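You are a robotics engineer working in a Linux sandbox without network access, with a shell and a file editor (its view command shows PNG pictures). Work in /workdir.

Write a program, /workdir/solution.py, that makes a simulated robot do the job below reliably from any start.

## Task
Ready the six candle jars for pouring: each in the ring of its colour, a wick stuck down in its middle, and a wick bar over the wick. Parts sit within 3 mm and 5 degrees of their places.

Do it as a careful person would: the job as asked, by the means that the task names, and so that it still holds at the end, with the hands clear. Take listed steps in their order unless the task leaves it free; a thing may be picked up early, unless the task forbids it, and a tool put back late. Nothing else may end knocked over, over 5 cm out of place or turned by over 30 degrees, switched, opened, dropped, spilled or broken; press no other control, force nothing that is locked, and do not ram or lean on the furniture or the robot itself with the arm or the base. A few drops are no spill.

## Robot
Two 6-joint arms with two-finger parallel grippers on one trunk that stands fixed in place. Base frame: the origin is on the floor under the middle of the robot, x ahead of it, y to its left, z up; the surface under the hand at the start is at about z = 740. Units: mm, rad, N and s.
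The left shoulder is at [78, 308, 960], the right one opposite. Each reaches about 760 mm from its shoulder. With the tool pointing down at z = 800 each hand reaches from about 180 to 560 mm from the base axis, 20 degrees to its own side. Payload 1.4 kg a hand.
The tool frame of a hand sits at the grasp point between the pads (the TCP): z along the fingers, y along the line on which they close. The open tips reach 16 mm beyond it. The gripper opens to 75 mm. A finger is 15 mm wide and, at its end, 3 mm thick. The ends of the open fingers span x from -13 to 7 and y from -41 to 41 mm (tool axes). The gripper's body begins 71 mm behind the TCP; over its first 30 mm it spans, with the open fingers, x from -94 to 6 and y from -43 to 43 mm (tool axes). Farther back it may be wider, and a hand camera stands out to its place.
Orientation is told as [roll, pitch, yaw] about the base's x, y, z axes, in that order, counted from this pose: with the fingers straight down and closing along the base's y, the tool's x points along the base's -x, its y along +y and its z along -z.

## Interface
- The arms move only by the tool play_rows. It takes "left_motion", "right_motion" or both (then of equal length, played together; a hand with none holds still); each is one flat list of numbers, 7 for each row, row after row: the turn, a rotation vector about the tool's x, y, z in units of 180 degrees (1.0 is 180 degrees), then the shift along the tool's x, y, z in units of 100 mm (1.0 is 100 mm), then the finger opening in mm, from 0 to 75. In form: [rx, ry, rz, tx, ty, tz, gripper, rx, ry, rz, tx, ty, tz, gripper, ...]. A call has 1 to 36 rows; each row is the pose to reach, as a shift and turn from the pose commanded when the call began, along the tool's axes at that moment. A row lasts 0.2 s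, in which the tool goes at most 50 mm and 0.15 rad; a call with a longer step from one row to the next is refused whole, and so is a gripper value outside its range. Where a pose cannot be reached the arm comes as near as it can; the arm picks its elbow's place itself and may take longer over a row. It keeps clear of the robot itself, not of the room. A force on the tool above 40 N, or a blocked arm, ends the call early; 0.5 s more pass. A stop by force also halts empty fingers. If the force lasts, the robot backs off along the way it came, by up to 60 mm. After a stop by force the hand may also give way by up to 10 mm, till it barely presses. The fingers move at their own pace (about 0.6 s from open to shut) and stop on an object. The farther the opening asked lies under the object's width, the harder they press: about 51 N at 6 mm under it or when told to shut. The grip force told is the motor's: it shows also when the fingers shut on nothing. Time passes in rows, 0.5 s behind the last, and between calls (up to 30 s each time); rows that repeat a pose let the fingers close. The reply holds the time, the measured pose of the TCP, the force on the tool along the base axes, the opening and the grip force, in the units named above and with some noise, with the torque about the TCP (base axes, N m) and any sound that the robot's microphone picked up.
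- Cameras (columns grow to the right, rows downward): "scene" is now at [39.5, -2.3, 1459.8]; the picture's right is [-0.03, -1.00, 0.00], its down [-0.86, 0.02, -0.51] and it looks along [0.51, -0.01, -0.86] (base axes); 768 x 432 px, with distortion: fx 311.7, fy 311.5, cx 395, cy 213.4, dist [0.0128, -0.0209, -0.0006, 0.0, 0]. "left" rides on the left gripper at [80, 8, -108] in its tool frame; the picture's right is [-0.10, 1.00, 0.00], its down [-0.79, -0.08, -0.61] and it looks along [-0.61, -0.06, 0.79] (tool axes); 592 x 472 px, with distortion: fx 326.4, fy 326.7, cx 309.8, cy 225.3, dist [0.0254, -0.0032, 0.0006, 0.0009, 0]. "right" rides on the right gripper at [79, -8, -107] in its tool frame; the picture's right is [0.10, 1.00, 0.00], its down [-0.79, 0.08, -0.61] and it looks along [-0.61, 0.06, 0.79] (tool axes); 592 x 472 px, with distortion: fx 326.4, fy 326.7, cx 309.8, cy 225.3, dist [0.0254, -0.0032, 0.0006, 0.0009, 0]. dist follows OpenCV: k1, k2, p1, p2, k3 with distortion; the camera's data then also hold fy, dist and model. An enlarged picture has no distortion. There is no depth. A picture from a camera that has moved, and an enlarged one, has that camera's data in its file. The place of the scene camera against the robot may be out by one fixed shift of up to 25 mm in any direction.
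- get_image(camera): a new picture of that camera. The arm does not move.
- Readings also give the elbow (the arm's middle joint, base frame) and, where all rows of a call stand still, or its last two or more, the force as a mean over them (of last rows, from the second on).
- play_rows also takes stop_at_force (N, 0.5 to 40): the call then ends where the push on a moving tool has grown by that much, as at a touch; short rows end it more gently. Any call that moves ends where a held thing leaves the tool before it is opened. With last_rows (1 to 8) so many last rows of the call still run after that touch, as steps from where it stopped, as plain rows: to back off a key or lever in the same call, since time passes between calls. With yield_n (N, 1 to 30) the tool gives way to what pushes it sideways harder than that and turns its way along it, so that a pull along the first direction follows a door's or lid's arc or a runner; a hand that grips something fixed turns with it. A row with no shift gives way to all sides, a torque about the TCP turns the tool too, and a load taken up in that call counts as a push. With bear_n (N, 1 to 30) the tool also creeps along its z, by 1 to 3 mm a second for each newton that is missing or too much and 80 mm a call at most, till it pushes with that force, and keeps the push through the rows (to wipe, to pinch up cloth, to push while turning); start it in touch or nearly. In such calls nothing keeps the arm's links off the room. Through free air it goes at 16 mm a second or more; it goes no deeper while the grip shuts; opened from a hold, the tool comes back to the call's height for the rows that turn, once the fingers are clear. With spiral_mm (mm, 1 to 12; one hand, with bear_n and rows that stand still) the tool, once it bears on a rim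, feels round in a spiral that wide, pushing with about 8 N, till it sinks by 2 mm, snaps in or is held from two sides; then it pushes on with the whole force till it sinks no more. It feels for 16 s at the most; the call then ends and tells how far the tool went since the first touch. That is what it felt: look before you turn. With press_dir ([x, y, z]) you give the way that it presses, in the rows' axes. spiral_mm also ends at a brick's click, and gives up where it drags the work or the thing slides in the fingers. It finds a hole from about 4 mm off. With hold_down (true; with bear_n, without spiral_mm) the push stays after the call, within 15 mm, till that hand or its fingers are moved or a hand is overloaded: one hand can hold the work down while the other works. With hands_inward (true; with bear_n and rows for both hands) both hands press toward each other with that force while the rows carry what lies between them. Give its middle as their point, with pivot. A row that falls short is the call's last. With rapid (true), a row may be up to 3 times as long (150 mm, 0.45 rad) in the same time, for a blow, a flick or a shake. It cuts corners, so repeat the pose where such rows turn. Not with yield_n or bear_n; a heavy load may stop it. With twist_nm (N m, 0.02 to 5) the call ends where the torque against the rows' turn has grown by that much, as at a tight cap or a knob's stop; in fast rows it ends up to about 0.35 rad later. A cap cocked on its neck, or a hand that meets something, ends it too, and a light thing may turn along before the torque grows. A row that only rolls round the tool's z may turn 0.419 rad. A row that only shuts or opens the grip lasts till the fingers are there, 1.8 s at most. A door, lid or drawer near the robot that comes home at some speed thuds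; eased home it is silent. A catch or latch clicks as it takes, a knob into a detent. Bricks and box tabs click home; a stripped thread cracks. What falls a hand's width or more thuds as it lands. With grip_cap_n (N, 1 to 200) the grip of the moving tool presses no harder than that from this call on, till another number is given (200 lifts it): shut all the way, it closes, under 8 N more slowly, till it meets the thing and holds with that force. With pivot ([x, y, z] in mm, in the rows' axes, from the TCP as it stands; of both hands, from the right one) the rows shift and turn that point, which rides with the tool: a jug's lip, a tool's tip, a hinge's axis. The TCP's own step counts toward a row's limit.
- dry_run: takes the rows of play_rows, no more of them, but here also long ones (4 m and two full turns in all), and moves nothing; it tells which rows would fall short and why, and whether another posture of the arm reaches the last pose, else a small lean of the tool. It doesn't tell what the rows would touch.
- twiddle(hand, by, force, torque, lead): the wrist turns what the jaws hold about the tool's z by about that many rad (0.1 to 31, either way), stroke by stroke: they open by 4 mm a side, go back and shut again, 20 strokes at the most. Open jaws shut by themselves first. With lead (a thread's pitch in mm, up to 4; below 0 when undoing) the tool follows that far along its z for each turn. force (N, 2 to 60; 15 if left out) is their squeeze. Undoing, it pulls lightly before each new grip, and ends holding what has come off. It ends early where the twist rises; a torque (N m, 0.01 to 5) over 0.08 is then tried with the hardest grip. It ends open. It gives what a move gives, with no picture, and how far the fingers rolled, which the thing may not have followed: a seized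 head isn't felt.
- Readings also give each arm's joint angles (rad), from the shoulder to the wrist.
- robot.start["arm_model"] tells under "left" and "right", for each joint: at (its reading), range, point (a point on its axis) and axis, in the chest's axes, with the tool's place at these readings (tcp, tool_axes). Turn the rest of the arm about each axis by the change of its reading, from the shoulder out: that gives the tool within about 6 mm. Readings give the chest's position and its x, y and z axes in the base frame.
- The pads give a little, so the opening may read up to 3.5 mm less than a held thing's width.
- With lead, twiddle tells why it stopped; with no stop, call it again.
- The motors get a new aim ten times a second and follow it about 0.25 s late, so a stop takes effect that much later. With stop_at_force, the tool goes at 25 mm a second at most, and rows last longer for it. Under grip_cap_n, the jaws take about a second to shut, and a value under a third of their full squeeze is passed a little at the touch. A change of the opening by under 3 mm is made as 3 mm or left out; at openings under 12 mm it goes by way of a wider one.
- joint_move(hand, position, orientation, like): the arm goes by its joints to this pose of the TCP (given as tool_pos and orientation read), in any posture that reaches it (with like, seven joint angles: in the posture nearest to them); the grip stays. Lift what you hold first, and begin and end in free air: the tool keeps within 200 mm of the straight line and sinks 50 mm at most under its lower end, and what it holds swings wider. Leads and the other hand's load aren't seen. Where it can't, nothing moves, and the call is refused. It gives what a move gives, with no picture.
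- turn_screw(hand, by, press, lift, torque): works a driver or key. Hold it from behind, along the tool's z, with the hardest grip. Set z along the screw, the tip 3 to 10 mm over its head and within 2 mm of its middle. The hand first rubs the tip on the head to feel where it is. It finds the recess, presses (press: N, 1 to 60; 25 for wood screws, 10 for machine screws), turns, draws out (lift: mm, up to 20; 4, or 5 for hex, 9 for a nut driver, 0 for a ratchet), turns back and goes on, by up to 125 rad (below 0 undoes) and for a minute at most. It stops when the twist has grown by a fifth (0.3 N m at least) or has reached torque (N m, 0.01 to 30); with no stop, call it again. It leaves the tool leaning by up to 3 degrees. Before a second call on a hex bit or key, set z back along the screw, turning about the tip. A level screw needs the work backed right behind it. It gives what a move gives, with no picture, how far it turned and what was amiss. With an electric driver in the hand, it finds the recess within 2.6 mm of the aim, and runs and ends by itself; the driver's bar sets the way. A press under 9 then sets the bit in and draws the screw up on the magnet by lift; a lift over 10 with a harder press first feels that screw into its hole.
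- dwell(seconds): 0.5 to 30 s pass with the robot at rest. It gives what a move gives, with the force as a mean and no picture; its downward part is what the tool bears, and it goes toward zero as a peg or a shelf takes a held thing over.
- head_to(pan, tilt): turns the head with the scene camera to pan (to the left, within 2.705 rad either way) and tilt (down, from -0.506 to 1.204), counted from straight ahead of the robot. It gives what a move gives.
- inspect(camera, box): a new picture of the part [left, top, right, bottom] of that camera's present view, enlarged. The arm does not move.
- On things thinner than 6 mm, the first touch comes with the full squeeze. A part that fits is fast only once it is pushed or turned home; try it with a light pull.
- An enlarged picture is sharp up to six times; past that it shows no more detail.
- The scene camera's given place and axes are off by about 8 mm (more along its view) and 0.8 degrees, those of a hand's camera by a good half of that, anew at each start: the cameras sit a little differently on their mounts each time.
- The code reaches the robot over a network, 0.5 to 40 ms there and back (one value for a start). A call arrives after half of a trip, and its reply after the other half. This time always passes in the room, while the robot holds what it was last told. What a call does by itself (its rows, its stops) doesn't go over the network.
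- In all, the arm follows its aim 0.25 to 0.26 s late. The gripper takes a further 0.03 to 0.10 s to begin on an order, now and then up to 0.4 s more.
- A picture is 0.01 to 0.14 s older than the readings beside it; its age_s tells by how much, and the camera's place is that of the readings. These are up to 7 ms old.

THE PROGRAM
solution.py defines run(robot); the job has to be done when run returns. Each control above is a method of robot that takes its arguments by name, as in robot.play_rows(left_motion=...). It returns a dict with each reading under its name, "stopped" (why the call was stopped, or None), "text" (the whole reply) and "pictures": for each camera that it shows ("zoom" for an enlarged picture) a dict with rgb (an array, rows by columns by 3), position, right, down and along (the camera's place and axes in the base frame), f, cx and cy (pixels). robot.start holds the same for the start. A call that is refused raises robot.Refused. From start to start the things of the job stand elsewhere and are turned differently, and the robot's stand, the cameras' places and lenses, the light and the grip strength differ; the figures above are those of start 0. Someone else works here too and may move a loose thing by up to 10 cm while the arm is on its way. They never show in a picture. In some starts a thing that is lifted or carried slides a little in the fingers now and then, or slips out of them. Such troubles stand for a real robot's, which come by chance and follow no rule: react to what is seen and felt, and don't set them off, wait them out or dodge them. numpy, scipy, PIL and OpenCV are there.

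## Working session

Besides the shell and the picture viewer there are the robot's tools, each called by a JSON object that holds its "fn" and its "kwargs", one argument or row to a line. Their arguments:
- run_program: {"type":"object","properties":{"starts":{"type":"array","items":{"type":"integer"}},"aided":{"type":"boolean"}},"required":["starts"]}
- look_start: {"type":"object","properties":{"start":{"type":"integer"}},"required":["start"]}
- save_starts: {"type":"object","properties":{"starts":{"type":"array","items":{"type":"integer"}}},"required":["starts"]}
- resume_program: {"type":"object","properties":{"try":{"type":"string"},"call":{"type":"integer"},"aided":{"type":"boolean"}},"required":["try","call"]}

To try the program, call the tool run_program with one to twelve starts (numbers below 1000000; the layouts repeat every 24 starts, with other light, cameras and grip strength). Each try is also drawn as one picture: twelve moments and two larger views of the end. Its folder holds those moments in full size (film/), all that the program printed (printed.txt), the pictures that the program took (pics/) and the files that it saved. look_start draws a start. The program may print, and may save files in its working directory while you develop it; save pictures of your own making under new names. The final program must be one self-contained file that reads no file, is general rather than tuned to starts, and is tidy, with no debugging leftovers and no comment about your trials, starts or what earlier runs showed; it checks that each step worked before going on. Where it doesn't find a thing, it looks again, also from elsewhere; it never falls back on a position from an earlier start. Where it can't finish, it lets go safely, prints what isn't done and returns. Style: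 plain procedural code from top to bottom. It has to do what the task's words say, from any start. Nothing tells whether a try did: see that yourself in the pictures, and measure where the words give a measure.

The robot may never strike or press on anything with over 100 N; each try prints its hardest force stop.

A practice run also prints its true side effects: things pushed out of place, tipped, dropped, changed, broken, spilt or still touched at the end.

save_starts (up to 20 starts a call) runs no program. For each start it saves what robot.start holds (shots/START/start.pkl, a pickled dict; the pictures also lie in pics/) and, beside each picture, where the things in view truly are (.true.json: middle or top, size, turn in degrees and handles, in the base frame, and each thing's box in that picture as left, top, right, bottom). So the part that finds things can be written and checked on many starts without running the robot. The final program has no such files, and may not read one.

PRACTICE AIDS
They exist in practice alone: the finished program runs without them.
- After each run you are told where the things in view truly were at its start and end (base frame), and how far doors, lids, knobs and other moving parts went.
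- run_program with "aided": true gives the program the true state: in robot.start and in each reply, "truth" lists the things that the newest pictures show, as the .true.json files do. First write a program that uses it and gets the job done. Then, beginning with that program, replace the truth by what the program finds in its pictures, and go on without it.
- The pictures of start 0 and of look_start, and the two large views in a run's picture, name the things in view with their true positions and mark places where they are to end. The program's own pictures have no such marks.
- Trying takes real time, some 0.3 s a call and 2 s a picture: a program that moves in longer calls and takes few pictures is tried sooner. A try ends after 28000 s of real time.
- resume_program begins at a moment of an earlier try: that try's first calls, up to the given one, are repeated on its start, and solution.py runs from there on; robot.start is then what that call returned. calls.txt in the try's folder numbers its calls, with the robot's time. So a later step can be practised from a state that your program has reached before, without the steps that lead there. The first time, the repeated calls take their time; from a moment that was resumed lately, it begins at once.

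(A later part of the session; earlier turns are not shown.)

```bash
cd /workdir; ls; wc -l src/*.py; cat src/a_geom.py src/b_shapes.py
```

```text
_resume.py
acc.py
an1.py
an2.py
an3.py
base.py
build.py
cals.pkl
dev.py
devrun.py
devtools.py
ed.py
exp1.py
exp10.py
exp11.py
exp12.py
exp13.py
exp14.py
exp15.py
exp16.py
exp16h.py
exp17.py
exp17h.py
exp18.py
exp19.py
exp19h.py
exp2.py
exp20.py
exp21.py
exp22.py
exp22a.py
exp23.py
exp24.py
exp25.py
exp26.py
exp3.py
exp4.py
exp5.py
exp6.py
exp7.py
exp8.py
exp9.py
firsts.pkl
kin.py
lint.py
mont.py
p1.py
p2.py
p3.py
pics
rows048.pkl
rows049.pkl
runs
shots
solution.py
src
src_019
src_020
src_022
src_046
src_048
src_049
start0
state.py
summ.py
t0.py
t1.py
t10.py
t11.py
t12.py
t13.py
t14.py
t15.py
t16.py
t17.py
t18.py
t19.py
t2.py
t20.py
t21.py
t22.py
t23.py
t24.py
t25.py
t26.py
t27.py
t28.py
t29.py
t3.py
t30.py
t31.py
t32.py
t33.py
t34.py
t35.py
t36.py
t37.py
t38.py
t39.py
t4.py
t40.py
t41.py
t42.py
t43.py
t44.py
t45.py
t46.py
t47.py
t48.py
t49.py
t5.py
t50.py
t51.py
t52.py
t53.py
t54.py
t55.py
t56.py
t57.py
t58.py
t59.py
t6.py
t60.py
t61.py
t62.py
t63.py
t64.py
t65.py
t66.py
t67.py
t68.py
t69.py
t7.py
t70.py
t71.py
t72.py
t73.py
t74.py
t75.py
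t76.py
t77.py
t78.py
t79.py
t8.py
t80.py
t9.py
tools.py
v
  168 src/a_geom.py
  166 src/b_shapes.py
  172 src/c_vision.py
  294 src/d_arm.py
  422 src/e_scene.py
  341 src/f_plan.py
  347 src/g_hands.py
  167 src/h_job.py
 2077 total
"""Ready six candle jars: jars into their rings, wicks into the jars, bars over the wicks.

Units are mm, rad and N. A pose is a 4 x 4 matrix. The world is the robot's base frame, tied to
the ring board: both arms and the scene camera are calibrated against its rings.
"""
from collections import Counter
from functools import lru_cache
from itertools import combinations, product
from types import SimpleNamespace

import cv2
import numpy as np
from scipy.optimize import least_squares
from scipy.spatial import ConvexHull
from scipy.spatial.transform import Rotation

# ---------------------------------------------------------------- geometry

DEG = np.pi / 180
EZ = np.array([0.0, 0.0, 1.0])


def rx(a):
    c, s = np.cos(a), np.sin(a)
    return np.array([[1, 0, 0], [0, c, -s], [0, s, c]])


def ry(a):
    c, s = np.cos(a), np.sin(a)
    return np.array([[c, 0, s], [0, 1, 0], [-s, 0, c]])


def rz(a):
    c, s = np.cos(a), np.sin(a)
    return np.array([[c, -s, 0], [s, c, 0], [0, 0, 1]])


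def rot(vector):
    return cv2.Rodrigues(np.asarray(vector, float))[0]


def rotvec(R):
    return Rotation.from_matrix(R).as_rotvec()


def pose(p=(0, 0, 0), R=np.eye(3)):
    T = np.eye(4)
    T[:3, :3], T[:3, 3] = R, p
    return T


def inv(T):
    return pose(-T[:3, :3].T @ T[:3, 3], T[:3, :3].T)


def apply(T, points):
    return np.asarray(points) @ T[:3, :3].T + T[:3, 3]


def nudged(T, step):
    """T shifted by step[:3] and turned about its own origin by step[3:], both in outer axes."""
    return pose(T[:3, 3] + step[:3], rot(step[3:]) @ T[:3, :3])


def shifted(T, shift):
    return pose(T[:3, 3] + shift, T[:3, :3])


def step_to(A, B):
    """The step for which nudged(A, step) is B."""
    return np.r_[B[:3, 3] - A[:3, 3], rotvec(B[:3, :3] @ A[:3, :3].T)]


def unit(v):
    return v / (np.linalg.norm(v, axis=-1, keepdims=True) + 1e-12)


def wrap(angle, period=2 * np.pi):
    return (angle + period / 2) % period - period / 2


def heading(v):
    return np.arctan2(v[1], v[0])


def lean(T):
    """Angle between a thing's own z and the vertical."""
    return np.arccos(np.clip(T[2, 2], -1, 1))


def upright(T):
    return pose(T[:3, 3], rz(heading(T[:3, 0])))


# ---------------------------------------------------------------- the arm's kinematics
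# Joints: yaw, shoulder, elbow, wrist pitch, wrist swing, roll. With all at 0 the tool points down.

SIDE = {"left": 1, "right": -1}
DOWN = np.diag([-1.0, 1.0, -1.0])
UPPER_ARM, FOREARM, WRIST = 264.0, np.array([245.0, 0, 60]), 74.0
TO_TCP = np.array([-44, 0, -166.3])
STRAIGHT = -np.arctan2(FOREARM[0], FOREARM[2])
Q_MIN = np.array([-2.5, -1.5, STRAIGHT + 0.12, -3.05, -1.48, -2.01])
Q_MAX = np.array([2.5, 2.0, 1.42, -0.07, 1.48, 2.01])


def shoulder(hand):
    return np.array([60.0, 300.0 * SIDE[hand], 960.0])


def chain(hand, q):
    """The tool's pose, and a point on and the direction of each joint's axis."""
    R0 = rz(q[0])
    R1 = R0 @ ry(q[1])
    R2 = R1 @ ry(q[2])
    R3 = R2 @ ry(q[3])
    R4 = R3 @ rx(q[4])
    R5 = R4 @ rz(q[5])
    points = np.cumsum([shoulder(hand), 20 * R0[:, 0], UPPER_ARM * R1[:, 2], R2 @ FOREARM,
                        -WRIST * R3[:, 2], np.zeros(3)], axis=0)
    axes = np.array([EZ, R0[:, 1], R0[:, 1], R0[:, 1], R3[:, 0], R4[:, 2]])
    return pose(points[5] + R5 @ TO_TCP, R5 @ DOWN), points, axes


def forward(hand, q):
    return chain(hand, q)[0]


def inverse(hand, T):
    """Joint angles for a tool pose; out of reach, the elbow comes out straight."""
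    R = T[:3, :3] @ DOWN
    w = T[:3, 3] - R @ TO_TCP - shoulder(hand)
    yaw = heading(w)
    M = rz(-yaw) @ R
    pitch = np.arctan2(M[0, 2], M[2, 2])
    r = np.hypot(w[0], w[1]) - 20 + WRIST * np.sin(pitch)
    z = w[2] + WRIST * np.cos(pitch)
    fore = np.linalg.norm(FOREARM)
    bend = np.arccos(np.clip((r * r + z * z - UPPER_ARM ** 2 - fore ** 2) / (2 * UPPER_ARM * fore), -1, 1))
    lift = np.arctan2(r, z) - np.arctan2(fore * np.sin(bend), UPPER_ARM + fore * np.cos(bend))
    elbow = bend + STRAIGHT
    return np.array([yaw, lift, elbow, pitch - lift - elbow, -np.arcsin(np.clip(M[1, 2], -1, 1)),
                     np.arctan2(M[1, 0], M[1, 1])])


def elbow_bend(q):
    return q[..., 2] - STRAIGHT


def within_limits(q, margin=0.0):
    return bool(np.all(q > Q_MIN + margin) and np.all(q < Q_MAX - margin))


def tool_axes(yaw, tilt, roll=0.0):
    """Fingers tilted from straight down toward the heading yaw, the camera on the low side."""
    return rz(yaw) @ rx(roll) @ ry(-tilt) @ DOWN


def gravity_torque(hand, q):
    """What the arm's own weight loads each joint with, in N m."""
    T, points, axes = chain(hand, q)
    centres = np.vstack([(points[1:4] + points[2:5]) / 2, points[4], apply(T, [-40, 0, -100])])
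    mass = np.array([1.47, 0.98, 0.47, 0.4, 0.6])
    carried = np.arange(1, 6) >= np.arange(6)[:, None]
    lever = ((centres - points[:, None]) * (mass * carried)[..., None]).sum(1)
    return -9.81e-3 * (axes[:, 0] * lever[:, 1] - axes[:, 1] * lever[:, 0])


# ---------------------------------------------------------------- shapes
# A part's origin is the middle of its underside, the board's and the card's the middle of its top.

TABLE = 740.0
BOARD_HALF, BOARD_TOP = np.array([95.0, 140.0]), 760.0
CARD_HALF, CARD_TOP = np.array([95.0, 55.0]), 745.0
RINGS = np.array([[x, y, 0] for x in (46.0, -46.0) for y in (92.0, 0.0, -92.0)])
RING_OUTER, POCKET_RADIUS, POCKET_DEPTH = 37.0, 29.0, 8.0
JAR_RADIUS, JAR_BORE, JAR_HEIGHT, JAR_FLOOR = 28.0, 25.0, 60.0, 6.0
TAB_RADIUS, TAB_HEIGHT, WICK_RADIUS, WICK_HEIGHT = 10.0, 1.9, 1.4, 88.0
BAR_HALF, BAR_HEIGHT, BOSS_HALF, BOSS_HEIGHT = np.array([38.0, 8.5]), 14.0, np.array([22.0, 8.5]), 4.0
SLOT_HALF = np.array([8.0, 3.5])
JAR_FLANK, JAR_FOOT = (26.9, 27.8), 26.0


def circle(radius, z, count):
    a = (np.arange(count) + 0.5) * 2 * np.pi / count
    return np.c_[radius * np.cos(a), radius * np.sin(a), np.full(count, z)]


def prism(radius, low, high, count=16):
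    return np.vstack([circle(radius, low, count), circle(radius, high, count)])


def block(half, low, high):
    return np.array([[x * half[0], y * half[1], z] for x in (-1, 1) for y in (-1, 1) for z in (low, high)])


# The corners of each shape's convex pieces.
PIECES = {
    "jar": [prism(JAR_RADIUS, 0, JAR_HEIGHT, 24)],
    "wick": [prism(TAB_RADIUS, 0, TAB_HEIGHT, 12), prism(WICK_RADIUS, 0, WICK_HEIGHT, 4)],
    "bar": [block(BAR_HALF, BOSS_HEIGHT, BAR_HEIGHT), block(BOSS_HALF, 0, BOSS_HEIGHT)],
}


def hand_pieces(hand, width):
    """Both fingers, the gripper's body, its motor, the camera's stalk and the camera, in tool axes."""
    profile = [(6, 16, 2.5), (-3, 15, 2.5), (6, 0, 5), (-18, 0, 5), (6, -64, 26), (-60, -44, 12), (-80, -64, 12)]
    fingers = [np.array([[x, side * (width / 2 + t), z] for x, z, thick in profile for t in (0, thick)])
               for side in (-1, 1)]
    y = 8 * SIDE[hand]
    camera = np.array([[x, y + t, z] for x, z in ((100, -124), (86, -106), (66, -120), (84, -138)) for t in (-14, 14)])
    return fingers + [block((50, 43), -95, -58) + [-44, 0, 0], prism(30, -190, -93, 8) + [-44, 0, 0],
                      block((45, 10), -132, -116) + [30, y, 0], camera]


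def skin(pieces, spacing):
    """Points all over the faces of convex pieces."""
    points = []
    for corners in pieces:
        for a, b, c in corners[ConvexHull(corners).simplices]:
            count = int(max(np.linalg.norm([b - a, c - a, c - b], axis=1)) / spacing) + 1
            i, j = np.triu_indices(count + 1)
            points.append(a + np.outer(count - j, b - a) / count + np.outer(i, c - a) / count)
    points = np.vstack(list(pieces) + points)
    return points[np.unique(np.round(points / spacing), axis=0, return_index=True)[1]]


@lru_cache(None)
def part_skin(kind):
    return skin(PIECES[kind], 5.0)


@lru_cache(None)
def hand_skin(hand, width):
    """Points on the fingers, and on the rest of the hand."""
    pieces = hand_pieces(hand, width)
    return skin(pieces[:2], 4.0), skin(pieces[2:], 6.0)


def round_edge(radius, z, up, outward, eye, count):
    """Points and tangents of the circle between a flat face (up: +-1) and a round one (outward: +-1)."""
    points, radial = circle(radius, z, count), circle(1, 0, count)
    view = unit(eye - points)
    seen = (up * view[:, 2] > 0.03) | ((outward > 0) & ((radial * view).sum(1) > 0.1))
    return points[seen], np.cross(EZ, radial)[seen]


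def straight_edge(a, b, spacing=3.0):
    count = max(3, int(np.linalg.norm(b - a) / spacing))
    return a + np.outer((np.arange(count) + 1) / (count + 1), b - a), np.tile(unit(b - a), (count, 1))


def flanks(radii, low, high, eye, spacing=3.0):
    """The two lines along which a round body stands out against its background."""
    spread = np.arccos(min(1.0, radii[1] / np.hypot(eye[0], eye[1])))
    sides = [rz(heading(eye) + side * spread)[:, 0] for side in (-1, 1)]
    return [straight_edge(radii[0] * side + low * EZ, radii[1] * side + high * EZ, spacing) for side in sides]


def block_edges(half, low, high, eye, top_only=False):
    corners = block(half, low, high)
    facing = [[eye[k] < corners[0, k] - 3, eye[k] > corners[7, k] + 3] for k in range(3)]
    edges = []
    for i in range(8):
        bits = (i >> 2, i >> 1 & 1, i & 1)
        for k in range(3):
            if not bits[k] and any(facing[m][bits[m]] for m in range(3) if m != k):
                if not top_only or (bits[2] and facing[2][1]):
                    edges.append(straight_edge(corners[i], corners[i + (4 >> k)], min(3.0, half[0] / 3)))
    return edges


def outline(kind, eye):
    """Points and tangents of the edges that a shape shows to an eye, all in the shape's own axes."""
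    if kind == "jar":
        edges = [round_edge(JAR_RADIUS, JAR_HEIGHT, 1, 1, eye, 48), round_edge(JAR_BORE, JAR_HEIGHT, 1, -1, eye, 48),
                 round_edge(JAR_FOOT, 0, -1, 1, eye, 36)] + flanks(JAR_FLANK, 0, JAR_HEIGHT, eye)
    elif kind == "wick":
        edges = [round_edge(TAB_RADIUS, TAB_HEIGHT, 1, 1, eye, 32), round_edge(TAB_RADIUS, 0, -1, 1, eye, 24)]
        edges += flanks((WICK_RADIUS, WICK_RADIUS), 10, WICK_HEIGHT - 2, eye)
    elif kind == "wick end":
        edges = flanks((WICK_RADIUS, WICK_RADIUS), WICK_HEIGHT - 22, WICK_HEIGHT - 2, eye, 1.5)
    elif kind == "bar":
        edges = block_edges(BAR_HALF, BOSS_HEIGHT, BAR_HEIGHT, eye) + block_edges(SLOT_HALF, 0, BAR_HEIGHT, eye, True)
    elif kind == "card":
        edges = block_edges(CARD_HALF, TABLE - CARD_TOP, 0, eye, True)
    elif kind == "ring":
        edges = [round_edge(RING_OUTER, 0, 1, -1, eye, 48), round_edge(POCKET_RADIUS, 0, 1, -1, eye, 48)]
    else:
        rings = [(middle, outline("ring", eye - middle)) for middle in RINGS]
        edges = [(points[::2] + middle, tangents[::2]) for middle, (points, tangents) in rings]
    return np.vstack([e[0] for e in edges]), np.vstack([e[1] for e in edges])


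# Obstacles are upright columns. Their footprint is what lies within thickness of the line that runs
# round a rectangle at the distance radius: a box, a disc or a ring.

def column(T, top, half=(0, 0), thickness=0.0, radius=0.0):
    return [T[0, 3], T[1, 3], heading(T[:3, 0]), half[0], half[1], thickness, radius, top]


def plan_distances(columns, points):
    """Seen from above, how far each point (across) is from each column (down)."""
    x, y, yaw, half_x, half_y, thickness, radius, _ = np.array(columns).T[..., None]
    dx, dy, c, s = points[:, 0] - x, points[:, 1] - y, np.cos(yaw), np.sin(yaw)
    u, v = np.maximum(np.abs(c * dx + s * dy) - half_x, 0), np.maximum(np.abs(c * dy - s * dx) - half_y, 0)
    return np.maximum(np.abs(np.sqrt(u * u + v * v) - radius) - thickness, 0)


def clearance(columns, points, enough=20.0):
    """The least distance of these points from the columns, up to enough."""
    columns, centre = np.array(columns), points.mean(0)
    spread = np.linalg.norm(points[:, :2] - centre[:2], axis=1).max()
    near = plan_distances(columns, centre[None])[:, 0] < spread + enough
    near &= columns[:, -1] > points[:, 2].min() - enough
    if not near.any():
        return enough
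    columns = columns[near]
    points = points[points[:, 2] < columns[:, -1].max() + enough]
    above = np.maximum(points[:, 2] - columns[:, -1:], 0)
    return min(enough, np.sqrt(np.min(plan_distances(columns, points) ** 2 + above ** 2)))


def columns_of(kind, T):
    """A part as obstacles."""
    z = T[2, 3]
    if kind == "jar" and lean(T) < 5 * DEG:
        return [column(T, z + JAR_HEIGHT, thickness=(JAR_RADIUS - JAR_BORE) / 2, radius=(JAR_RADIUS + JAR_BORE) / 2)]
    if kind == "wick" and lean(T) < 5 * DEG:
        return [column(T, z + TAB_HEIGHT, thickness=TAB_RADIUS), column(T, z + WICK_HEIGHT, thickness=WICK_RADIUS)]
    corners = apply(T, np.vstack(PIECES[kind]))
    centre, size, turn = cv2.minAreaRect(corners[:, :2].astype(np.float32))
    return [column(pose([*centre, 0], rz(turn * DEG)), corners[:, 2].max(), np.array(size) / 2)]
```

```bash
cd /workdir; cat src/d_arm.py
```

```text
# ---------------------------------------------------------------- the arms
# An arm's calibration holds, in this order: shift and turn of its base, five joint offsets,
# four joints' sag for each N m, shift and turn of its camera.

USUAL_CALIBRATION = np.r_[np.zeros(4), -0.8 * DEG, np.zeros(6), 0.4e-3, 1.0e-3, 6e-3, 23e-3, np.zeros(6)]
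CALIBRATION_SCATTER = np.r_[25, 25, 8, 0.5 * DEG, 0.7 * DEG, [1.2 * DEG] * 3, [3 * DEG] * 3,
                            0.4e-3, 0.7e-3, 4e-3, 10e-3, 4, 4, 8, [0.35 * DEG] * 3]
YAW_PLAY = 0.15 * DEG
FRICTION = np.array([4, 14, 9, 6, 7, 6]) * 1e-3  # how far a sliding joint trails its command
JITTER = np.array([3, 4, 5, 3.5, 2.3, 2.5]) * 1e-3  # how far from its mark a joint comes to rest
USUAL_BIAS = np.array([0, 1, -4, 1, 0, 0]) * 1e-3  # command less reading at which a joint bears no friction
STIFFNESS = np.array([80, 80, 80, 10, 10, 10.0])  # N m / rad
OPEN = 75.0
TCP = np.zeros(3)


class Trouble(Exception):
    """A step did not work out; the scene has to be looked at anew."""


def make_arm(robot, hand):
    arm = SimpleNamespace(robot=robot, hand=hand, calibration=USUAL_CALIBRATION.copy(), sightings=[], slack=0.0,
                          aside=0.0, q=None, command=None, grip=OPEN, bias=None, hold=None, load=0.0)
    take_readings(arm, robot.start)
    return arm


def take_readings(arm, reply):
    """The joint angles are told coarsely; the finely told place of the tool sharpens them."""
    a, side = reply[arm.hand + "_joint angles"], SIDE[arm.hand]
    q = np.array([-side * a[0], a[1], a[3] - np.pi / 2, a[4] - np.pi / 2, side * (a[5] - np.pi / 2), side * a[6]])
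    T, origins, axes = chain(arm.hand, q)
    q += np.linalg.pinv(np.cross(axes, T[:3, 3] - origins).T) @ (reply[arm.hand + "_tool_pos"] - T[:3, 3])
    if arm.q is not None:
        arm.slack = np.clip(arm.slack + q[0] - arm.q[0], -YAW_PLAY, YAW_PLAY)
    arm.q, arm.width, arm.force = q, reply[arm.hand + "_width"], np.array(reply[arm.hand + "_wrist_force"])


def joint_errors(hand, q, calibration, slack):
    return np.r_[-slack, calibration[6:11]] + np.r_[0, calibration[11:15], 0] * gravity_torque(hand, q)


def base_error(hand, calibration):
    return nudged(pose(shoulder(hand)), calibration[:6]) @ pose(-shoulder(hand))


def true_pose(hand, q, calibration, slack):
    return base_error(hand, calibration) @ forward(hand, q + joint_errors(hand, q, calibration, slack))


def tool_pose(arm, q=None):
    """Where the tool truly is at these readings, or now."""
    return true_pose(arm.hand, arm.q if q is None else q, arm.calibration, arm.slack)


def joints_for(arm, T):
    """The readings at which the tool truly is at T."""
    q = inverse(arm.hand, inv(base_error(arm.hand, arm.calibration)) @ T)
    return q - joint_errors(arm.hand, q, arm.calibration, arm.slack) if q[2] > STRAIGHT else np.r_[q[:2], -np.pi, q[3:]]


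def nearest_joints(arm, T):
    """The readings for T or, if that lies too far out, for the first pose in reach on the way to the shoulder."""
    q = joints_for(arm, T)
    while q[2] < Q_MIN[2] + 0.08:
        T = shifted(T, 2 * unit(shoulder(arm.hand) - T[:3, 3]))
        q = joints_for(arm, T)
    return q


def lead_for(arm, q, point, force):
    """How far the soft joints must be commanded ahead for a point of the tool to push upward with a force."""
    T, origins, axes = chain(arm.hand, q)
    return force * np.cross(axes, apply(T, point) - origins)[:, 2] / 1000 / STIFFNESS


def synchronise(arm):
    """Rows count from the last command; this makes that command known by going to where the arm is."""
    arm.command, arm.bias = np.clip(arm.q, Q_MIN + [0, 0, 0.1, 0, 0, 0], Q_MAX), USUAL_BIAS.copy()
    T = forward(arm.hand, arm.command)
    angles = Rotation.from_matrix(T[:3, :3] @ DOWN).as_euler("xyz")
    try:
        take_readings(arm, arm.robot.joint_move(hand=arm.hand, position=T[:3, 3].tolist(), orientation=angles.tolist()))
    except arm.robot.Refused as refusal:
        print("The %s arm stays as it is: %s" % (arm.hand, refusal))


def play(arm, commands):
    """Plays joint commands, one for each row."""
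    commands = np.clip(commands, Q_MIN - 0.02, Q_MAX + 0.02)
    for first in range(0, len(commands), 36):
        start, part, rows = inv(forward(arm.hand, arm.command)), commands[first:first + 36], []
        for q in part:
            T = start @ forward(arm.hand, q)
            rows += [*(rotvec(T[:3, :3]) / np.pi), *(T[:3, 3] / 100), arm.grip]
        try:
            reply = arm.robot.play_rows(**{arm.hand + "_motion": [float(v) for v in rows]})
        except arm.robot.Refused as refusal:
            raise Trouble("a move was refused: %s" % refusal)
        arm.command = part[-1]
        take_readings(arm, reply)
        LOG.append(("play", arm.hand, reply["time_s"], arm.command.copy(), arm.q.copy(), arm.force, arm.width, reply["stopped"], {k:v for k,v in reply.items() if k in ("text","truth")}))  # DEV
        if reply["stopped"] or "out of reach" in reply["text"]:
            synchronise(arm)
            if reply["stopped"] or np.abs(commands[-1] - arm.q).max() > 0.08:
                raise Trouble(reply["stopped"] or "the %s arm fell short" % arm.hand)


def eased(hand, path, pace):
    """Rows along a joint path that start and end softly; pace is the share of the top speed.

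    A nearly straight elbow is moved slowly, or else the arm is not where it is read to be for a while.
    """
    path = np.array(path)
    fine = np.vstack([np.linspace(a, b, 6, endpoint=False) for a, b in zip(path, path[1:])] + [path[-1:]])
    poses = [forward(hand, q) for q in fine]
    steps = np.array([step_to(a, b) for a, b in zip(poses, poses[1:])])
    cost = np.maximum(np.linalg.norm(steps[:, :3], axis=1) / 46, np.linalg.norm(steps[:, 3:], axis=1) / 0.138)
    cost = np.maximum(cost, pace * np.abs(np.diff(12 / np.maximum(elbow_bend(fine), 0.15))))
    along = np.r_[0, np.cumsum(cost + 1e-9)]
    count = int(np.ceil(along[-1] / pace + min(2, 3 * along[-1])))
    speed = np.minimum(1, np.minimum(np.arange(count) + 1, count - np.arange(count)) / 3)
    marks = np.cumsum(speed) / speed.sum() * along[-1]
    return list(np.array([np.interp(marks, along, fine[:, j]) for j in range(6)]).T)


def follow(arm, legs, pace=1.0, free=True):
    """Moves along joint paths. Moving joints are led by their friction, the others are left at ease."""
    rows, command, last, way = [], arm.command, arm.q, np.zeros(6)
    for leg in legs:
        path = [command]
        for q in leg:
            moves = np.abs(q - last) > 1.5e-3
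            way, last = np.where(moves, np.sign(q - last), way), np.where(moves, q, last)
            command = q + arm.bias + way * FRICTION + lead_for(arm, q, TCP, arm.load)
            path.append(command)
        rows += eased(arm.hand, path, pace)
    play(arm, rows)
    if free:
        arm.bias += np.abs(way) * np.clip(0.35 * (last - arm.q), -4e-3, 4e-3)


def straight(arm, A, B):
    """Joint path along the straight line between two tool poses."""
    step = step_to(A, B)
    count = int(max(np.linalg.norm(step[:3]) / 15, np.linalg.norm(step[3:]) / 0.15)) + 1
    return [nearest_joints(arm, nudged(A, step * (k + 1) / count)) for k in range(count)]


def set_grip(arm, width):
    arm.grip = float(width)
    play(arm, [arm.command] * 2)


def point_rates(arm, point):
    """How a point that rides with the tool moves for each joint's turn, one column a joint."""
    T, origins, axes = chain(arm.hand, arm.q + joint_errors(arm.hand, arm.q, arm.calibration, arm.slack))
    return base_error(arm.hand, arm.calibration)[:3, :3] @ np.cross(axes, apply(T, point) - origins).T


def aim(arm, point, goal, tolerance, level=np.inf, tries=8):
    """Sets the wrist so that a point will meet its goal when the arm sinks by its shoulder alone.

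    The line on which the fingers close is made level to within the given angle. The joints stick and
    slip, so as few as need be are moved, and each try ends a little off by chance; the first good one is kept.
    """
    joints, arc, bias = (3, 4) if level == np.inf else (3, 4, 5), point_rates(arm, point)[:, 1], arm.bias.copy()
    gauge = np.c_[np.eye(2), -arc[:2] / arc[2]] / tolerance
    for attempt in range(tries + 1):
        tool, moves = tool_pose(arm), point_rates(arm, point)
        error = np.r_[gauge @ (goal - apply(tool, point)), -tool[2, 1] / level]
        if np.abs(error).max() < 1 + 0.06 * attempt or attempt == tries:
            arm.bias = bias
            return np.abs(error).max()
        rates = np.vstack([gauge @ moves, (point_rates(arm, point + [0, 1, 0]) - moves)[2] / level])
        options = []
        for used in (list(some) for count in (1, 2, 3) for some in combinations(joints, count)):
            change = np.linalg.solve(rates[:, used].T @ rates[:, used] + 200 * np.eye(len(used)), rates[:, used].T @ error)
            miss = np.sum((rates[:, used] @ change - error) ** 2) + np.sum((rates[:, used] * JITTER[used]) ** 2) / 2
            options.append((miss + 200 * change @ change, used, change))
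        _, used, change = min(options, key=lambda option: option[0])
        q = arm.q.copy()
        q[used] += np.sign(change) * np.clip(np.abs(change), 3e-3, 0.08)
        follow(arm, [[q]], 0.4)


def sink(arm, point, z, free=False):
    """Lowers a point to a height by the shoulder alone, the steadiest way that the arm can move."""
    q = arm.q.copy()
    q[1] += (z - apply(tool_pose(arm), point)[2]) / point_rates(arm, point)[2, 1]
    if q[1] > arm.q[1] + 2e-3:
        follow(arm, [[q]], 0.2, free)


def glide(arm, point, goal, free=False):
    """A short straight move of a point, by shoulder and wrist."""
    q, joints = arm.q.copy(), [1, 3, 4]
    q[joints] += np.linalg.solve(point_rates(arm, point)[:, joints], goal - apply(tool_pose(arm), point))
    follow(arm, [[q]], 0.2, free)


def bear_down(arm, point, force):
    """Pushes straight down through a point that rests on something; the joints are to stay where they are."""
    lead = lead_for(arm, arm.q, point, -force)
    pushing = arm.q + arm.bias + lead + np.tanh(lead / FRICTION) * FRICTION * [0, 1, 1, 1, 0, 0]
    play(arm, list(np.linspace(arm.command, pushing, 7)[1:]) + [pushing] * 3)


def parked(arm):
    """The posture in which an arm is clear of the table and out of the scene camera's view."""
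    return np.array([0.25 * SIDE[arm.hand], -0.38, 0.0, -0.15, 0, 0])


def camera_pose(arm, sighting, calibration):
    mount = sighting.mount @ nudged(pose(), calibration[15:])
    return true_pose(arm.hand, sighting.q, calibration, sighting.slack) @ mount


def look(arm):
    """A view from the hand's camera, taken once the arm has settled, with the hand itself masked."""
    take_readings(arm, arm.robot.dwell(seconds=0.5))
    reply = arm.robot.get_image(camera=arm.hand)
    picture = reply["pictures"][arm.hand]
    view = make_view(picture)
    view.sighting = SimpleNamespace(q=arm.q, slack=arm.slack, mount=inv(forward(arm.hand, arm.q)) @ view.given)
    view.camera, view.tool = camera_pose(arm, view.sighting, arm.calibration), tool_pose(arm)
    view.masked = cover(view, [apply(view.tool, piece) for piece in hand_pieces(arm.hand, arm.width)[:3]])
    log_view(view, ("look", arm.hand, pack(picture), vars(view.sighting).copy(), view.camera, view.tool, arm.width, reply.get('truth')))  # DEV
    return view


def calibrate(arm, board):
    """Fits the arm's calibration to all its sightings of the board, and gives each one's misfit."""
    def residuals(x):
        calibration = USUAL_CALIBRATION + x * CALIBRATION_SCATTER
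        seen = [s.weight @ step_to(board, camera_pose(arm, s, calibration) @ s.board) for s in arm.sightings]
        return np.concatenate(seen + [x])

    result = least_squares(residuals, (arm.calibration - USUAL_CALIBRATION) / CALIBRATION_SCATTER, max_nfev=6)
    arm.calibration = USUAL_CALIBRATION + result.x * CALIBRATION_SCATTER
    return np.sqrt(np.mean(result.fun[:6 * len(arm.sightings)].reshape(-1, 6) ** 2, axis=1))


def swivel(view, T, shift, turn):
    """The leeway of a thing in a view whose camera may be shifted and turned."""
    spread = leeway(shift, turn)
    spread[:3, 3:] = np.cross(spread[3:, 3:].T, T[:3, 3] - view.camera[:3, 3]).T
    return spread


def board_viewpoints(arm, board, count, seed):
    """Joint angles, as unlike each other as can be, from which the hand's camera sees the board."""
    rng, found = np.random.default_rng(seed), []
    for _ in range(1500):
        target = apply(board, rng.uniform(-1, 1, 3) * [25, 60, 0])
        yaw = heading(target - shoulder(arm.hand)) + rng.uniform(-85, 85) * DEG
        R = tool_axes(yaw, rng.uniform(0, 50) * DEG, rng.uniform(-12, 12) * DEG)
        T = pose(target - R @ ([80, 0, -107] + rng.uniform(220, 340) * unit(np.array([-0.3, 0, 1]))), R)
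        q = joints_for(arm, T)
        if within_limits(q, 0.12) and elbow_bend(q) > 42 * DEG and 900 < T[2, 3] and T[0, 3] < 600:
            found.append(q)
    found = np.array(found)
    scaled = (found - found.mean(0)) / found.std(0)
    chosen = [np.argmin((scaled ** 2).sum(1))]
    while len(chosen) < count:
        chosen.append(np.argmax(np.linalg.norm(scaled[:, None] - scaled[chosen], axis=2).min(1)))
    return sorted(found[chosen], key=lambda q: q[5])


def sight_board(arm, board):
    """Adds what the hand's camera sees of the board to the arm's calibration."""
    view = look(arm)
    seen = fit(view, "board", board, swivel(view, board, 8.0, (3 if len(arm.sightings) < 2 else 1.5) * DEG))
    if seen.count > 130 and seen.support > 0.75:
        scatter = np.linalg.inv(seen.information) + np.diag([0.3] * 3 + [0.05 * DEG] * 3) ** 2
        view.sighting.board = inv(view.camera) @ seen.pose
        view.sighting.weight = np.linalg.inv(np.linalg.cholesky(scatter))
        arm.sightings.append(view.sighting)
        calibrate(arm, board)


def calibrate_arm(arm, board):
    """Views the board from many sides, till enough of the sightings agree with each other."""
    for seed in (1, 2, 3):
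        for q in board_viewpoints(arm, board, 10, seed):
            follow(arm, [[q]])
            sight_board(arm, board)
        follow(arm, [[parked(arm)]])
        while arm.sightings and calibrate(arm, board).max() > 2.0:
            del arm.sightings[calibrate(arm, board).argmax()]
        note("calibrated", None, arm.hand, calibrate(arm, board))  # DEV
        if len(arm.sightings) >= 7:
            return
    raise Trouble("the %s hand's camera does not make out the board" % arm.hand)
```

```bash
cd /workdir; cat src/g_hands.py
```

```text
# ---------------------------------------------------------------- picking up and setting down
# While a part is held, arm.hold is its pose in the tool's axes. The pads centre what they hold, so
# held parts show by how much the fingers lie beside where the calibration has them: arm.aside.

WEIGHT = {"jar": 1.0, "wick": 0.0, "bar": 0.1}
GRIP_RANGE = {"jar": (51.0, 61.0), "wick": (0.8, 6.0), "bar": (12.5, 20.0)}
PRESS, PRESS_TRIES, DRIFT_ALLOWED, PLUNGE_ALLOWED = 8.0, 5, 0.4, 9.0
MISFIT_ACCEPTED = {"jar": 0.9, "wick": 0.65, "bar": 0.65}


def travel(scene, arm, goal, load=None):
    """Takes the hand, with the thing that it holds, to a posture in free air."""
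    points = apply(arm.hold, part_skin(load.kind)) if load else np.zeros((0, 3))
    follow(arm, [[q] for q in route(arm, goal, obstacles(scene, load), points)])


def park(scene, arm):
    if np.abs(arm.q - parked(arm)).max() > 0.1:
        travel(scene, arm, parked(arm))
        synchronise(arm)


def slide(arm, tool, pace=0.5, free=True):
    follow(arm, [straight(arm, tool_pose(arm), tool)], pace, free)


def rise(arm, height):
    slide(arm, shifted(tool_pose(arm), height * EZ), free=False)


def held_pose(arm):
    return tool_pose(arm) @ arm.hold


def holds(arm, kind):
    return GRIP_RANGE[kind][0] < arm.width < GRIP_RANGE[kind][1]


def check_grip(arm, kind):
    if not holds(arm, kind):
        raise Trouble("the fingers do not hold the %s" % kind)


def hover_over(scene, stance):
    """Takes the open hand to a stance's height above it, and gives the view from there."""
    stance.arm.grip = stance.opening
    travel(scene, stance.arm, nearest_joints(stance.arm, shifted(stance.tool, stance.lift * EZ)))
    return look(stance.arm)


def see_again(scene, view, thing):
    """Where a view from the hand shows a thing that is about to be taken."""
    if thing.ring is not None:
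        seen = see_seated(scene, view, thing.kind, thing.ring, thing.pose)
        if seen is None:
            thing.good = None
            raise Trouble("the %s is not seen at its ring" % thing.kind)
        return seen
    seen = recognise(scene, view, thing.kind, thing.pose, 0.12, 0.7)
    note("pick", view, thing.kind, thing.pose, seen and seen.pose, seen and seen.support)  # DEV
    if seen is None:
        scene.misses.append(thing.pose)
        raise Trouble("the %s is not where it was" % thing.kind)
    return seen.pose


def reach_for(scene, thing, stance):
    """Brings the open fingers round a thing, and moves the stance to where the thing is found."""
    arm, kind = stance.arm, thing.kind
    seen = see_again(scene, hover_over(scene, stance), thing)
    change, thing.pose = upright(seen) @ inv(upright(thing.pose)), seen
    stance.tool, stance.part = change @ stance.tool, change @ stance.part
    slide(arm, shifted(stance.tool, 7 * EZ))
    aim(arm, TCP, stance.tool[:3, 3], 1.0)
    sink(arm, TCP, stance.tool[2, 3])
    miss = tool_pose(arm)[:3, 3] - stance.tool[:3, 3]
    note("reached", None, miss)  # DEV
    if miss[2] > 3:
        sink(arm, TCP, stance.tool[2, 3])
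    if tool_pose(arm)[2, 3] > stance.tool[2, 3] + 5:
        raise Trouble("the fingers do not get down to the %s" % kind)


def take(scene, thing, stance):
    """Grips a thing. The pads centre it and turn it their way, but leave its swing between them as it is."""
    arm = stance.arm
    reach_for(scene, thing, stance)
    set_grip(arm, 0)
    check_grip(arm, thing.kind)
    planned = inv(stance.tool) @ stance.part
    arm.hold = nudged(planned, step_to(planned, inv(tool_pose(arm)) @ stance.part) * [1, 0, 1, 0, 1, 0])
    note("grip", None, thing.kind, arm.hold[:3, 3], arm.width)  # DEV
    arm.load = WEIGHT[thing.kind]
    for other in stack(scene, thing.ring) if thing.ring is not None else ():
        other.stuck = False
    thing.ring = thing.good = None


def turn_bar(scene, thing, stance):
    """Turns a lying bar: open fingers close on it and open again, shut ones push its end round."""
    arm = stance.arm
    reach_for(scene, thing, stance)
    thing.pose = stance.part
    if stance.opening:
        set_grip(arm, 0)
        note("pinch", None, stance.arm.width)  # DEV
        let_go(arm, arm.width + 15, stance.lift)
    else:
        slide(arm, shifted(stance.tool, stance.stroke), 0.2)
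        note("swung", None, tool_pose(arm)[:3, 3] - stance.tool[:3, 3] - stance.stroke)  # DEV
        rise(arm, stance.lift)


def let_go(arm, opening, lift):
    set_grip(arm, min(opening, OPEN))
    arm.hold, arm.load = None, 0.0
    rise(arm, lift)


def see_load(arm, kind, inside=None):
    """Takes a picture and corrects the hold by it; the part may have slid and swung between the pads.

    A bar may be seen end-on and a wick may be hidden inside a jar; then the grip alone shows that they are held.
    """
    check_grip(arm, kind)
    view = look(arm)
    T, hidden = view.tool @ arm.hold, inside and jar_wall(view, inside.pose)
    swing = np.r_[np.cross(view.tool[:3, 1], view.tool[:3, :3] @ arm.hold[:3, 3]), view.tool[:3, 1]]
    fits = []
    for slip, sway in ((0.2, 0.2),) if inside else ((2.5, 1.5), (6.0, 6.0)):
        spread = np.c_[leeway((slip, 1.2, slip), (0.7 * DEG, 0, 0.7 * DEG), view.tool[:3, :3]), swing * sway * DEG]
        fits.append(fit(view, kind, T, spread, hidden))
        note("held", view, kind, T, fits[-1].pose, fits[-1].support, fits[-1].count)  # DEV
    seen = fits[-1] if fits[-1].support > fits[0].support + 0.07 else fits[0]
    if seen.support > 0.45:
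        arm.hold = inv(view.tool) @ seen.pose
        if kind != "bar":
            arm.aside += 0.4 * (apply(arm.hold, GRIP_HEIGHT[kind] * EZ)[1] - arm.aside)
    elif kind != "bar" and not inside:
        raise Trouble("the %s is not seen in the hand" % kind)
    view.masked |= cover(view, [apply(view.tool @ arm.hold, piece) for piece in PIECES[kind]])
    return view


def goal_for(scene, view, kind, ring):
    goal = see_goal(scene, view, kind, ring)
    if goal is None:
        raise Trouble("the jar is not seen in its ring")
    return goal[:3, 3]


def bring(arm, stance, place, pace=0.5):
    """Takes the held part straight to a place, turned as planned."""
    slide(arm, pose(place, stance.part[:3, :3]) @ inv(arm.hold), pace)


def carry_over(scene, thing, stance, aside=0.0):
    part = shifted(stance.part, stance.lift * EZ + aside)
    travel(scene, stance.arm, nearest_joints(stance.arm, part @ inv(stance.arm.hold)), thing)


def lower(arm, goal, depth, tolerance):
    """Lowers the held part's foot through goal and on by depth, and gives how far above goal it ends."""
    foot = arm.hold[:3, 3]
    miss = aim(arm, foot, goal, tolerance)
    note("aimed", None, miss, held_pose(arm)[:3, 3] - goal)  # DEV
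    sink(arm, foot, goal[2] - depth)
    note("sunk", None, held_pose(arm)[:3, 3] - goal, lean(held_pose(arm)) / DEG)  # DEV
    return held_pose(arm)[2, 3] - goal[2]


def set_down(scene, thing, stance):
    """Sets the held thing down on the table or the card."""
    arm = stance.arm
    carry_over(scene, thing, stance)
    bring(arm, stance, stance.part[:3, 3] + 8 * EZ)
    lower(arm, stance.part[:3, 3], 1.5, 2.0)
    thing.pose = stance.part
    let_go(arm, RELEASE_OPENING[thing.kind], stance.lift)


def place_jar(scene, stance, ring, aside):
    arm = stance.arm
    goal = goal_for(scene, see_load(arm, "jar"), "jar", ring)
    for _ in range(3):
        bring(arm, stance, goal + (POCKET_DEPTH + 8) * EZ)
        goal = goal_for(scene, see_load(arm, "jar"), "jar", ring) + aside
        lower(arm, goal + (POCKET_DEPTH - 2) * EZ, 2.0, 0.6)
        glide(arm, arm.hold[:3, 3], goal - 1.5 * EZ)
        note("down", None, held_pose(arm)[:3, 3] - goal, lean(held_pose(arm)) / DEG)  # DEV
        if held_pose(arm)[2, 3] < goal[2] + POCKET_DEPTH / 2:
            return
    raise Trouble("the jar does not go into its ring")


def place_wick(scene, stance, ring):
    arm = stance.arm
    goal = goal_for(scene, see_load(arm, "wick"), "wick", ring)
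    bring(arm, stance, goal + 8 * EZ)
    goal = goal_for(scene, see_load(arm, "wick", seated(scene, "jar", ring)), "wick", ring)
    lower(arm, goal, 1.0, 0.5)
    for _ in range(3):
        if np.linalg.norm(held_pose(arm)[:2, 3] - goal[:2]) > 1.0:
            glide(arm, arm.hold[:3, 3], goal + 6 * EZ)
            lower(arm, goal, 1.0, 0.5)
    return (held_pose(arm)[:3, 3] - goal) * [1, 1, 0]


def slot_offset(stance):
    """How far the middle of the slot lies beside that of the underside, for a bar that is held rolled."""
    return BAR_HEIGHT / 2 * (stance.part[:3, 2] * [1, 1, 0])


def see_wick(scene, view, ring):
    """Corrects a seated wick's place by a view from the hand, and gives what was measured."""
    seen, wick = measure(scene, view, "wick", ring), seated(scene, "wick", ring)
    if seen is None:
        wick.good = None
        raise Trouble("the wick is not seen in its jar")
    wick.pose = seen.pose
    return seen


def thread_bar(scene, stance, ring):
    """Brings the bar's slot down over the wick's tip."""
    arm, slot = stance.arm, slot_offset(stance)
    wick = see_wick(scene, see_load(arm, "bar"), ring)
    seated(scene, "wick", ring).stuck = False
    tip = apply(wick.shown, WICK_HEIGHT * EZ)
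    goal = apply(wick.goal, (SEAT_HEIGHT["bar"] - SEAT_HEIGHT["wick"]) * EZ)
    bring(arm, stance, tip - slot + 7 * EZ)
    lower(arm, tip - slot / 2, 5.0, 0.7)
    bring(arm, stance, goal - slot + 10 * EZ, 0.25)
    if held_pose(arm)[2, 3] > goal[2] + 20:
        raise Trouble("the bar does not go over the wick")


def land_bar(scene, stance, ring):
    """Sets the threaded bar on the jar's rim; held rolled, it touches with its lower edge first."""
    goal = goal_for(scene, see_load(stance.arm, "bar"), "bar", ring)
    touch = BAR_HALF[1] * np.sin(lean(stance.part))
    lower(stance.arm, goal - slot_offset(stance) + (touch + 2.5) * EZ, 2.5, 0.6)


def check_seat(scene, view, thing):
    """Settles by a view from the hand whether a part sits well, sits amiss, or is not at its seat at all."""
    seen = measure(scene, view, thing.kind, thing.ring) or measure(scene, view, thing.kind, thing.ring, STRAY_LEEWAY)
    thing.looks += 1
    if seen is None:
        if thing.looks >= MOST_LOOKS:
            scene.misses.append(thing.pose)
            lost = KINDS[KINDS.index(thing.kind):]
            scene.things = [other for other in scene.things if other.ring != thing.ring or other.kind not in lost]
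        raise Trouble("the %s is not seen at its place" % thing.kind)
    note("CHECK", None, thing.kind, thing.ring, seen.misfit, lean(seen.pose) / DEG)  # DEV
    tries = scene.tries[thing.kind, thing.ring]
    caught = thing.kind == "jar" and lean(seen.pose) > CAUGHT and tries < 4 and len(stack(scene, thing.ring)) == 1
    accepted = np.clip(MISFIT_ACCEPTED[thing.kind] + 0.1 * (tries - 1), 0.65, 0.9)
    thing.pose, thing.good = seen.pose, seen.misfit < accepted and not caught


def place(scene, thing, stance, ring, threaded):
    """Seats the held thing and looks whether it sits well. A bar may be on its wick already."""
    arm, kind, off = stance.arm, thing.kind, 0.0
    if threaded:
        bring(arm, stance, held_pose(arm)[:3, 3] + 9 * EZ, 0.25)
    elif kind == "bar":
        carry_over(scene, thing, stance, -20 * np.sign(stance.part[0, 1]) * stance.part[:3, 1])
        thread_bar(scene, stance, ring)
    else:
        carry_over(scene, thing, stance)
    if kind == "jar":
        place_jar(scene, stance, ring, np.clip(20 * thing.pose[:3, 2], -0.8, 0.8) * [1, 1, 0])
    elif kind == "wick":
        off = place_wick(scene, stance, ring)
    else:
        land_bar(scene, stance, ring)
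    thing.pose = shifted(seat(scene, kind, ring), goal_shift(scene, kind, ring) + off)
    thing.ring, thing.good, thing.looks = ring, None, 0
    scene.tries[kind, ring] += 1
    let_go(arm, stance.opening, stance.lift)
    check_seat(scene, look(arm), thing)


def pinch_place(scene, arm, ring):
    """Where the fingertips are against a jar, by the hand's camera."""
    view = look(arm)
    jar = see_seated(scene, view, "jar", ring, seated(scene, "jar", ring).pose, STEADY_LEEWAY)
    if jar is None:
        raise Trouble("the jar is not seen in its ring")
    return apply(inv(jar), apply(view.tool, PINCH))


def press_once(scene, wick, stance):
    """Pinches a standing wick's end and presses it down; tells whether it was pressed hard and straight enough.

    The glue lets go if the wick is tilted by half a degree, so the fingers open while they still bear on it.
    """
    arm, pinch_point = stance.arm, PINCH + [0, stance.arm.aside, 0]
    slide(arm, shifted(stance.tool, 6 * EZ))
    seen = see_wick(scene, look(arm), wick.ring)
    goal = apply((seen.shown + seen.goal) / 2, PINCH_HEIGHT * EZ)
    miss = aim(arm, pinch_point, goal, 0.45, 0.2 * DEG)
    sink(arm, pinch_point, goal[2])
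    play(arm, [arm.q + arm.bias] * 2)
    start = pinch_place(scene, arm, wick.ring)
    q0 = arm.q.copy()  # DEV
    set_grip(arm, 0)
    check_grip(arm, "wick")
    q1, f0, roll, off = arm.q.copy(), arm.force[2], tool_pose(arm)[2, 1] / DEG, apply(tool_pose(arm), pinch_point) - goal  # DEV
    bear_down(arm, PINCH - PINCH_HEIGHT * tool_pose(arm)[2, :3], PRESS)
    drift, felt = pinch_place(scene, arm, wick.ring) - start, arm.force[2]
    held, q2 = apply(tool_pose(arm), PINCH), arm.q.copy()  # DEV
    arm.grip = stance.opening
    play(arm, np.linspace(arm.command, arm.q + arm.bias, 3)[1:])
    plunge = goal[2] - apply(tool_pose(arm), PINCH)[2]
    note("PRESSED", None, wick.ring, PRESS, f0, felt, drift @ upright(seated(scene, "jar", wick.ring).pose)[:3, :3].T @ rz(heading(-stance.tool[:3, 0])), roll, miss, off, apply(tool_pose(arm), PINCH) - held, np.arccos(-stance.tool[2, 2]) / DEG, elbow_bend(q0) / DEG, (q1 - q0) * 1e3, (q2 - q1) * 1e3, plunge)  # DEV
    on_bar = plunge > PLUNGE_ALLOWED and seated(scene, "bar", wick.ring)
    return felt > 0.6 * PRESS and np.linalg.norm(drift[:2]) < DRIFT_ALLOWED and not on_bar


def press_wick(scene, wick):
    """Sticks a seated wick down, and looks whether it and its bar still sit well."""
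    stance = press_stance(scene, wick)
    scene.tries["press", wick.ring] += 1
    if stance is None:
        raise Trouble("no hand can press the wick of ring %d" % (wick.ring + 1))
    arm = stance.arm
    for other in scene.arms:
        if other is not arm:
            park(scene, other)
    scene.setbacks.append(stance.tool)
    arm.grip = stance.opening
    travel(scene, arm, nearest_joints(arm, shifted(stance.tool, stance.lift * EZ)))
    try:
        wick.stuck = any(press_once(scene, wick, stance) for _ in range(PRESS_TRIES))
    finally:
        if arm.grip < stance.opening:
            set_grip(arm, stance.opening)
        slide(arm, shifted(stance.tool, stance.lift * EZ))
    if wick.stuck:
        scene.setbacks.pop()
        scene.tries["press", wick.ring] = 0
    view = look(arm)
    for thing in stack(scene, wick.ring)[1:]:
        thing.looks, thing.good = 0, None
        check_seat(scene, view, thing)
```

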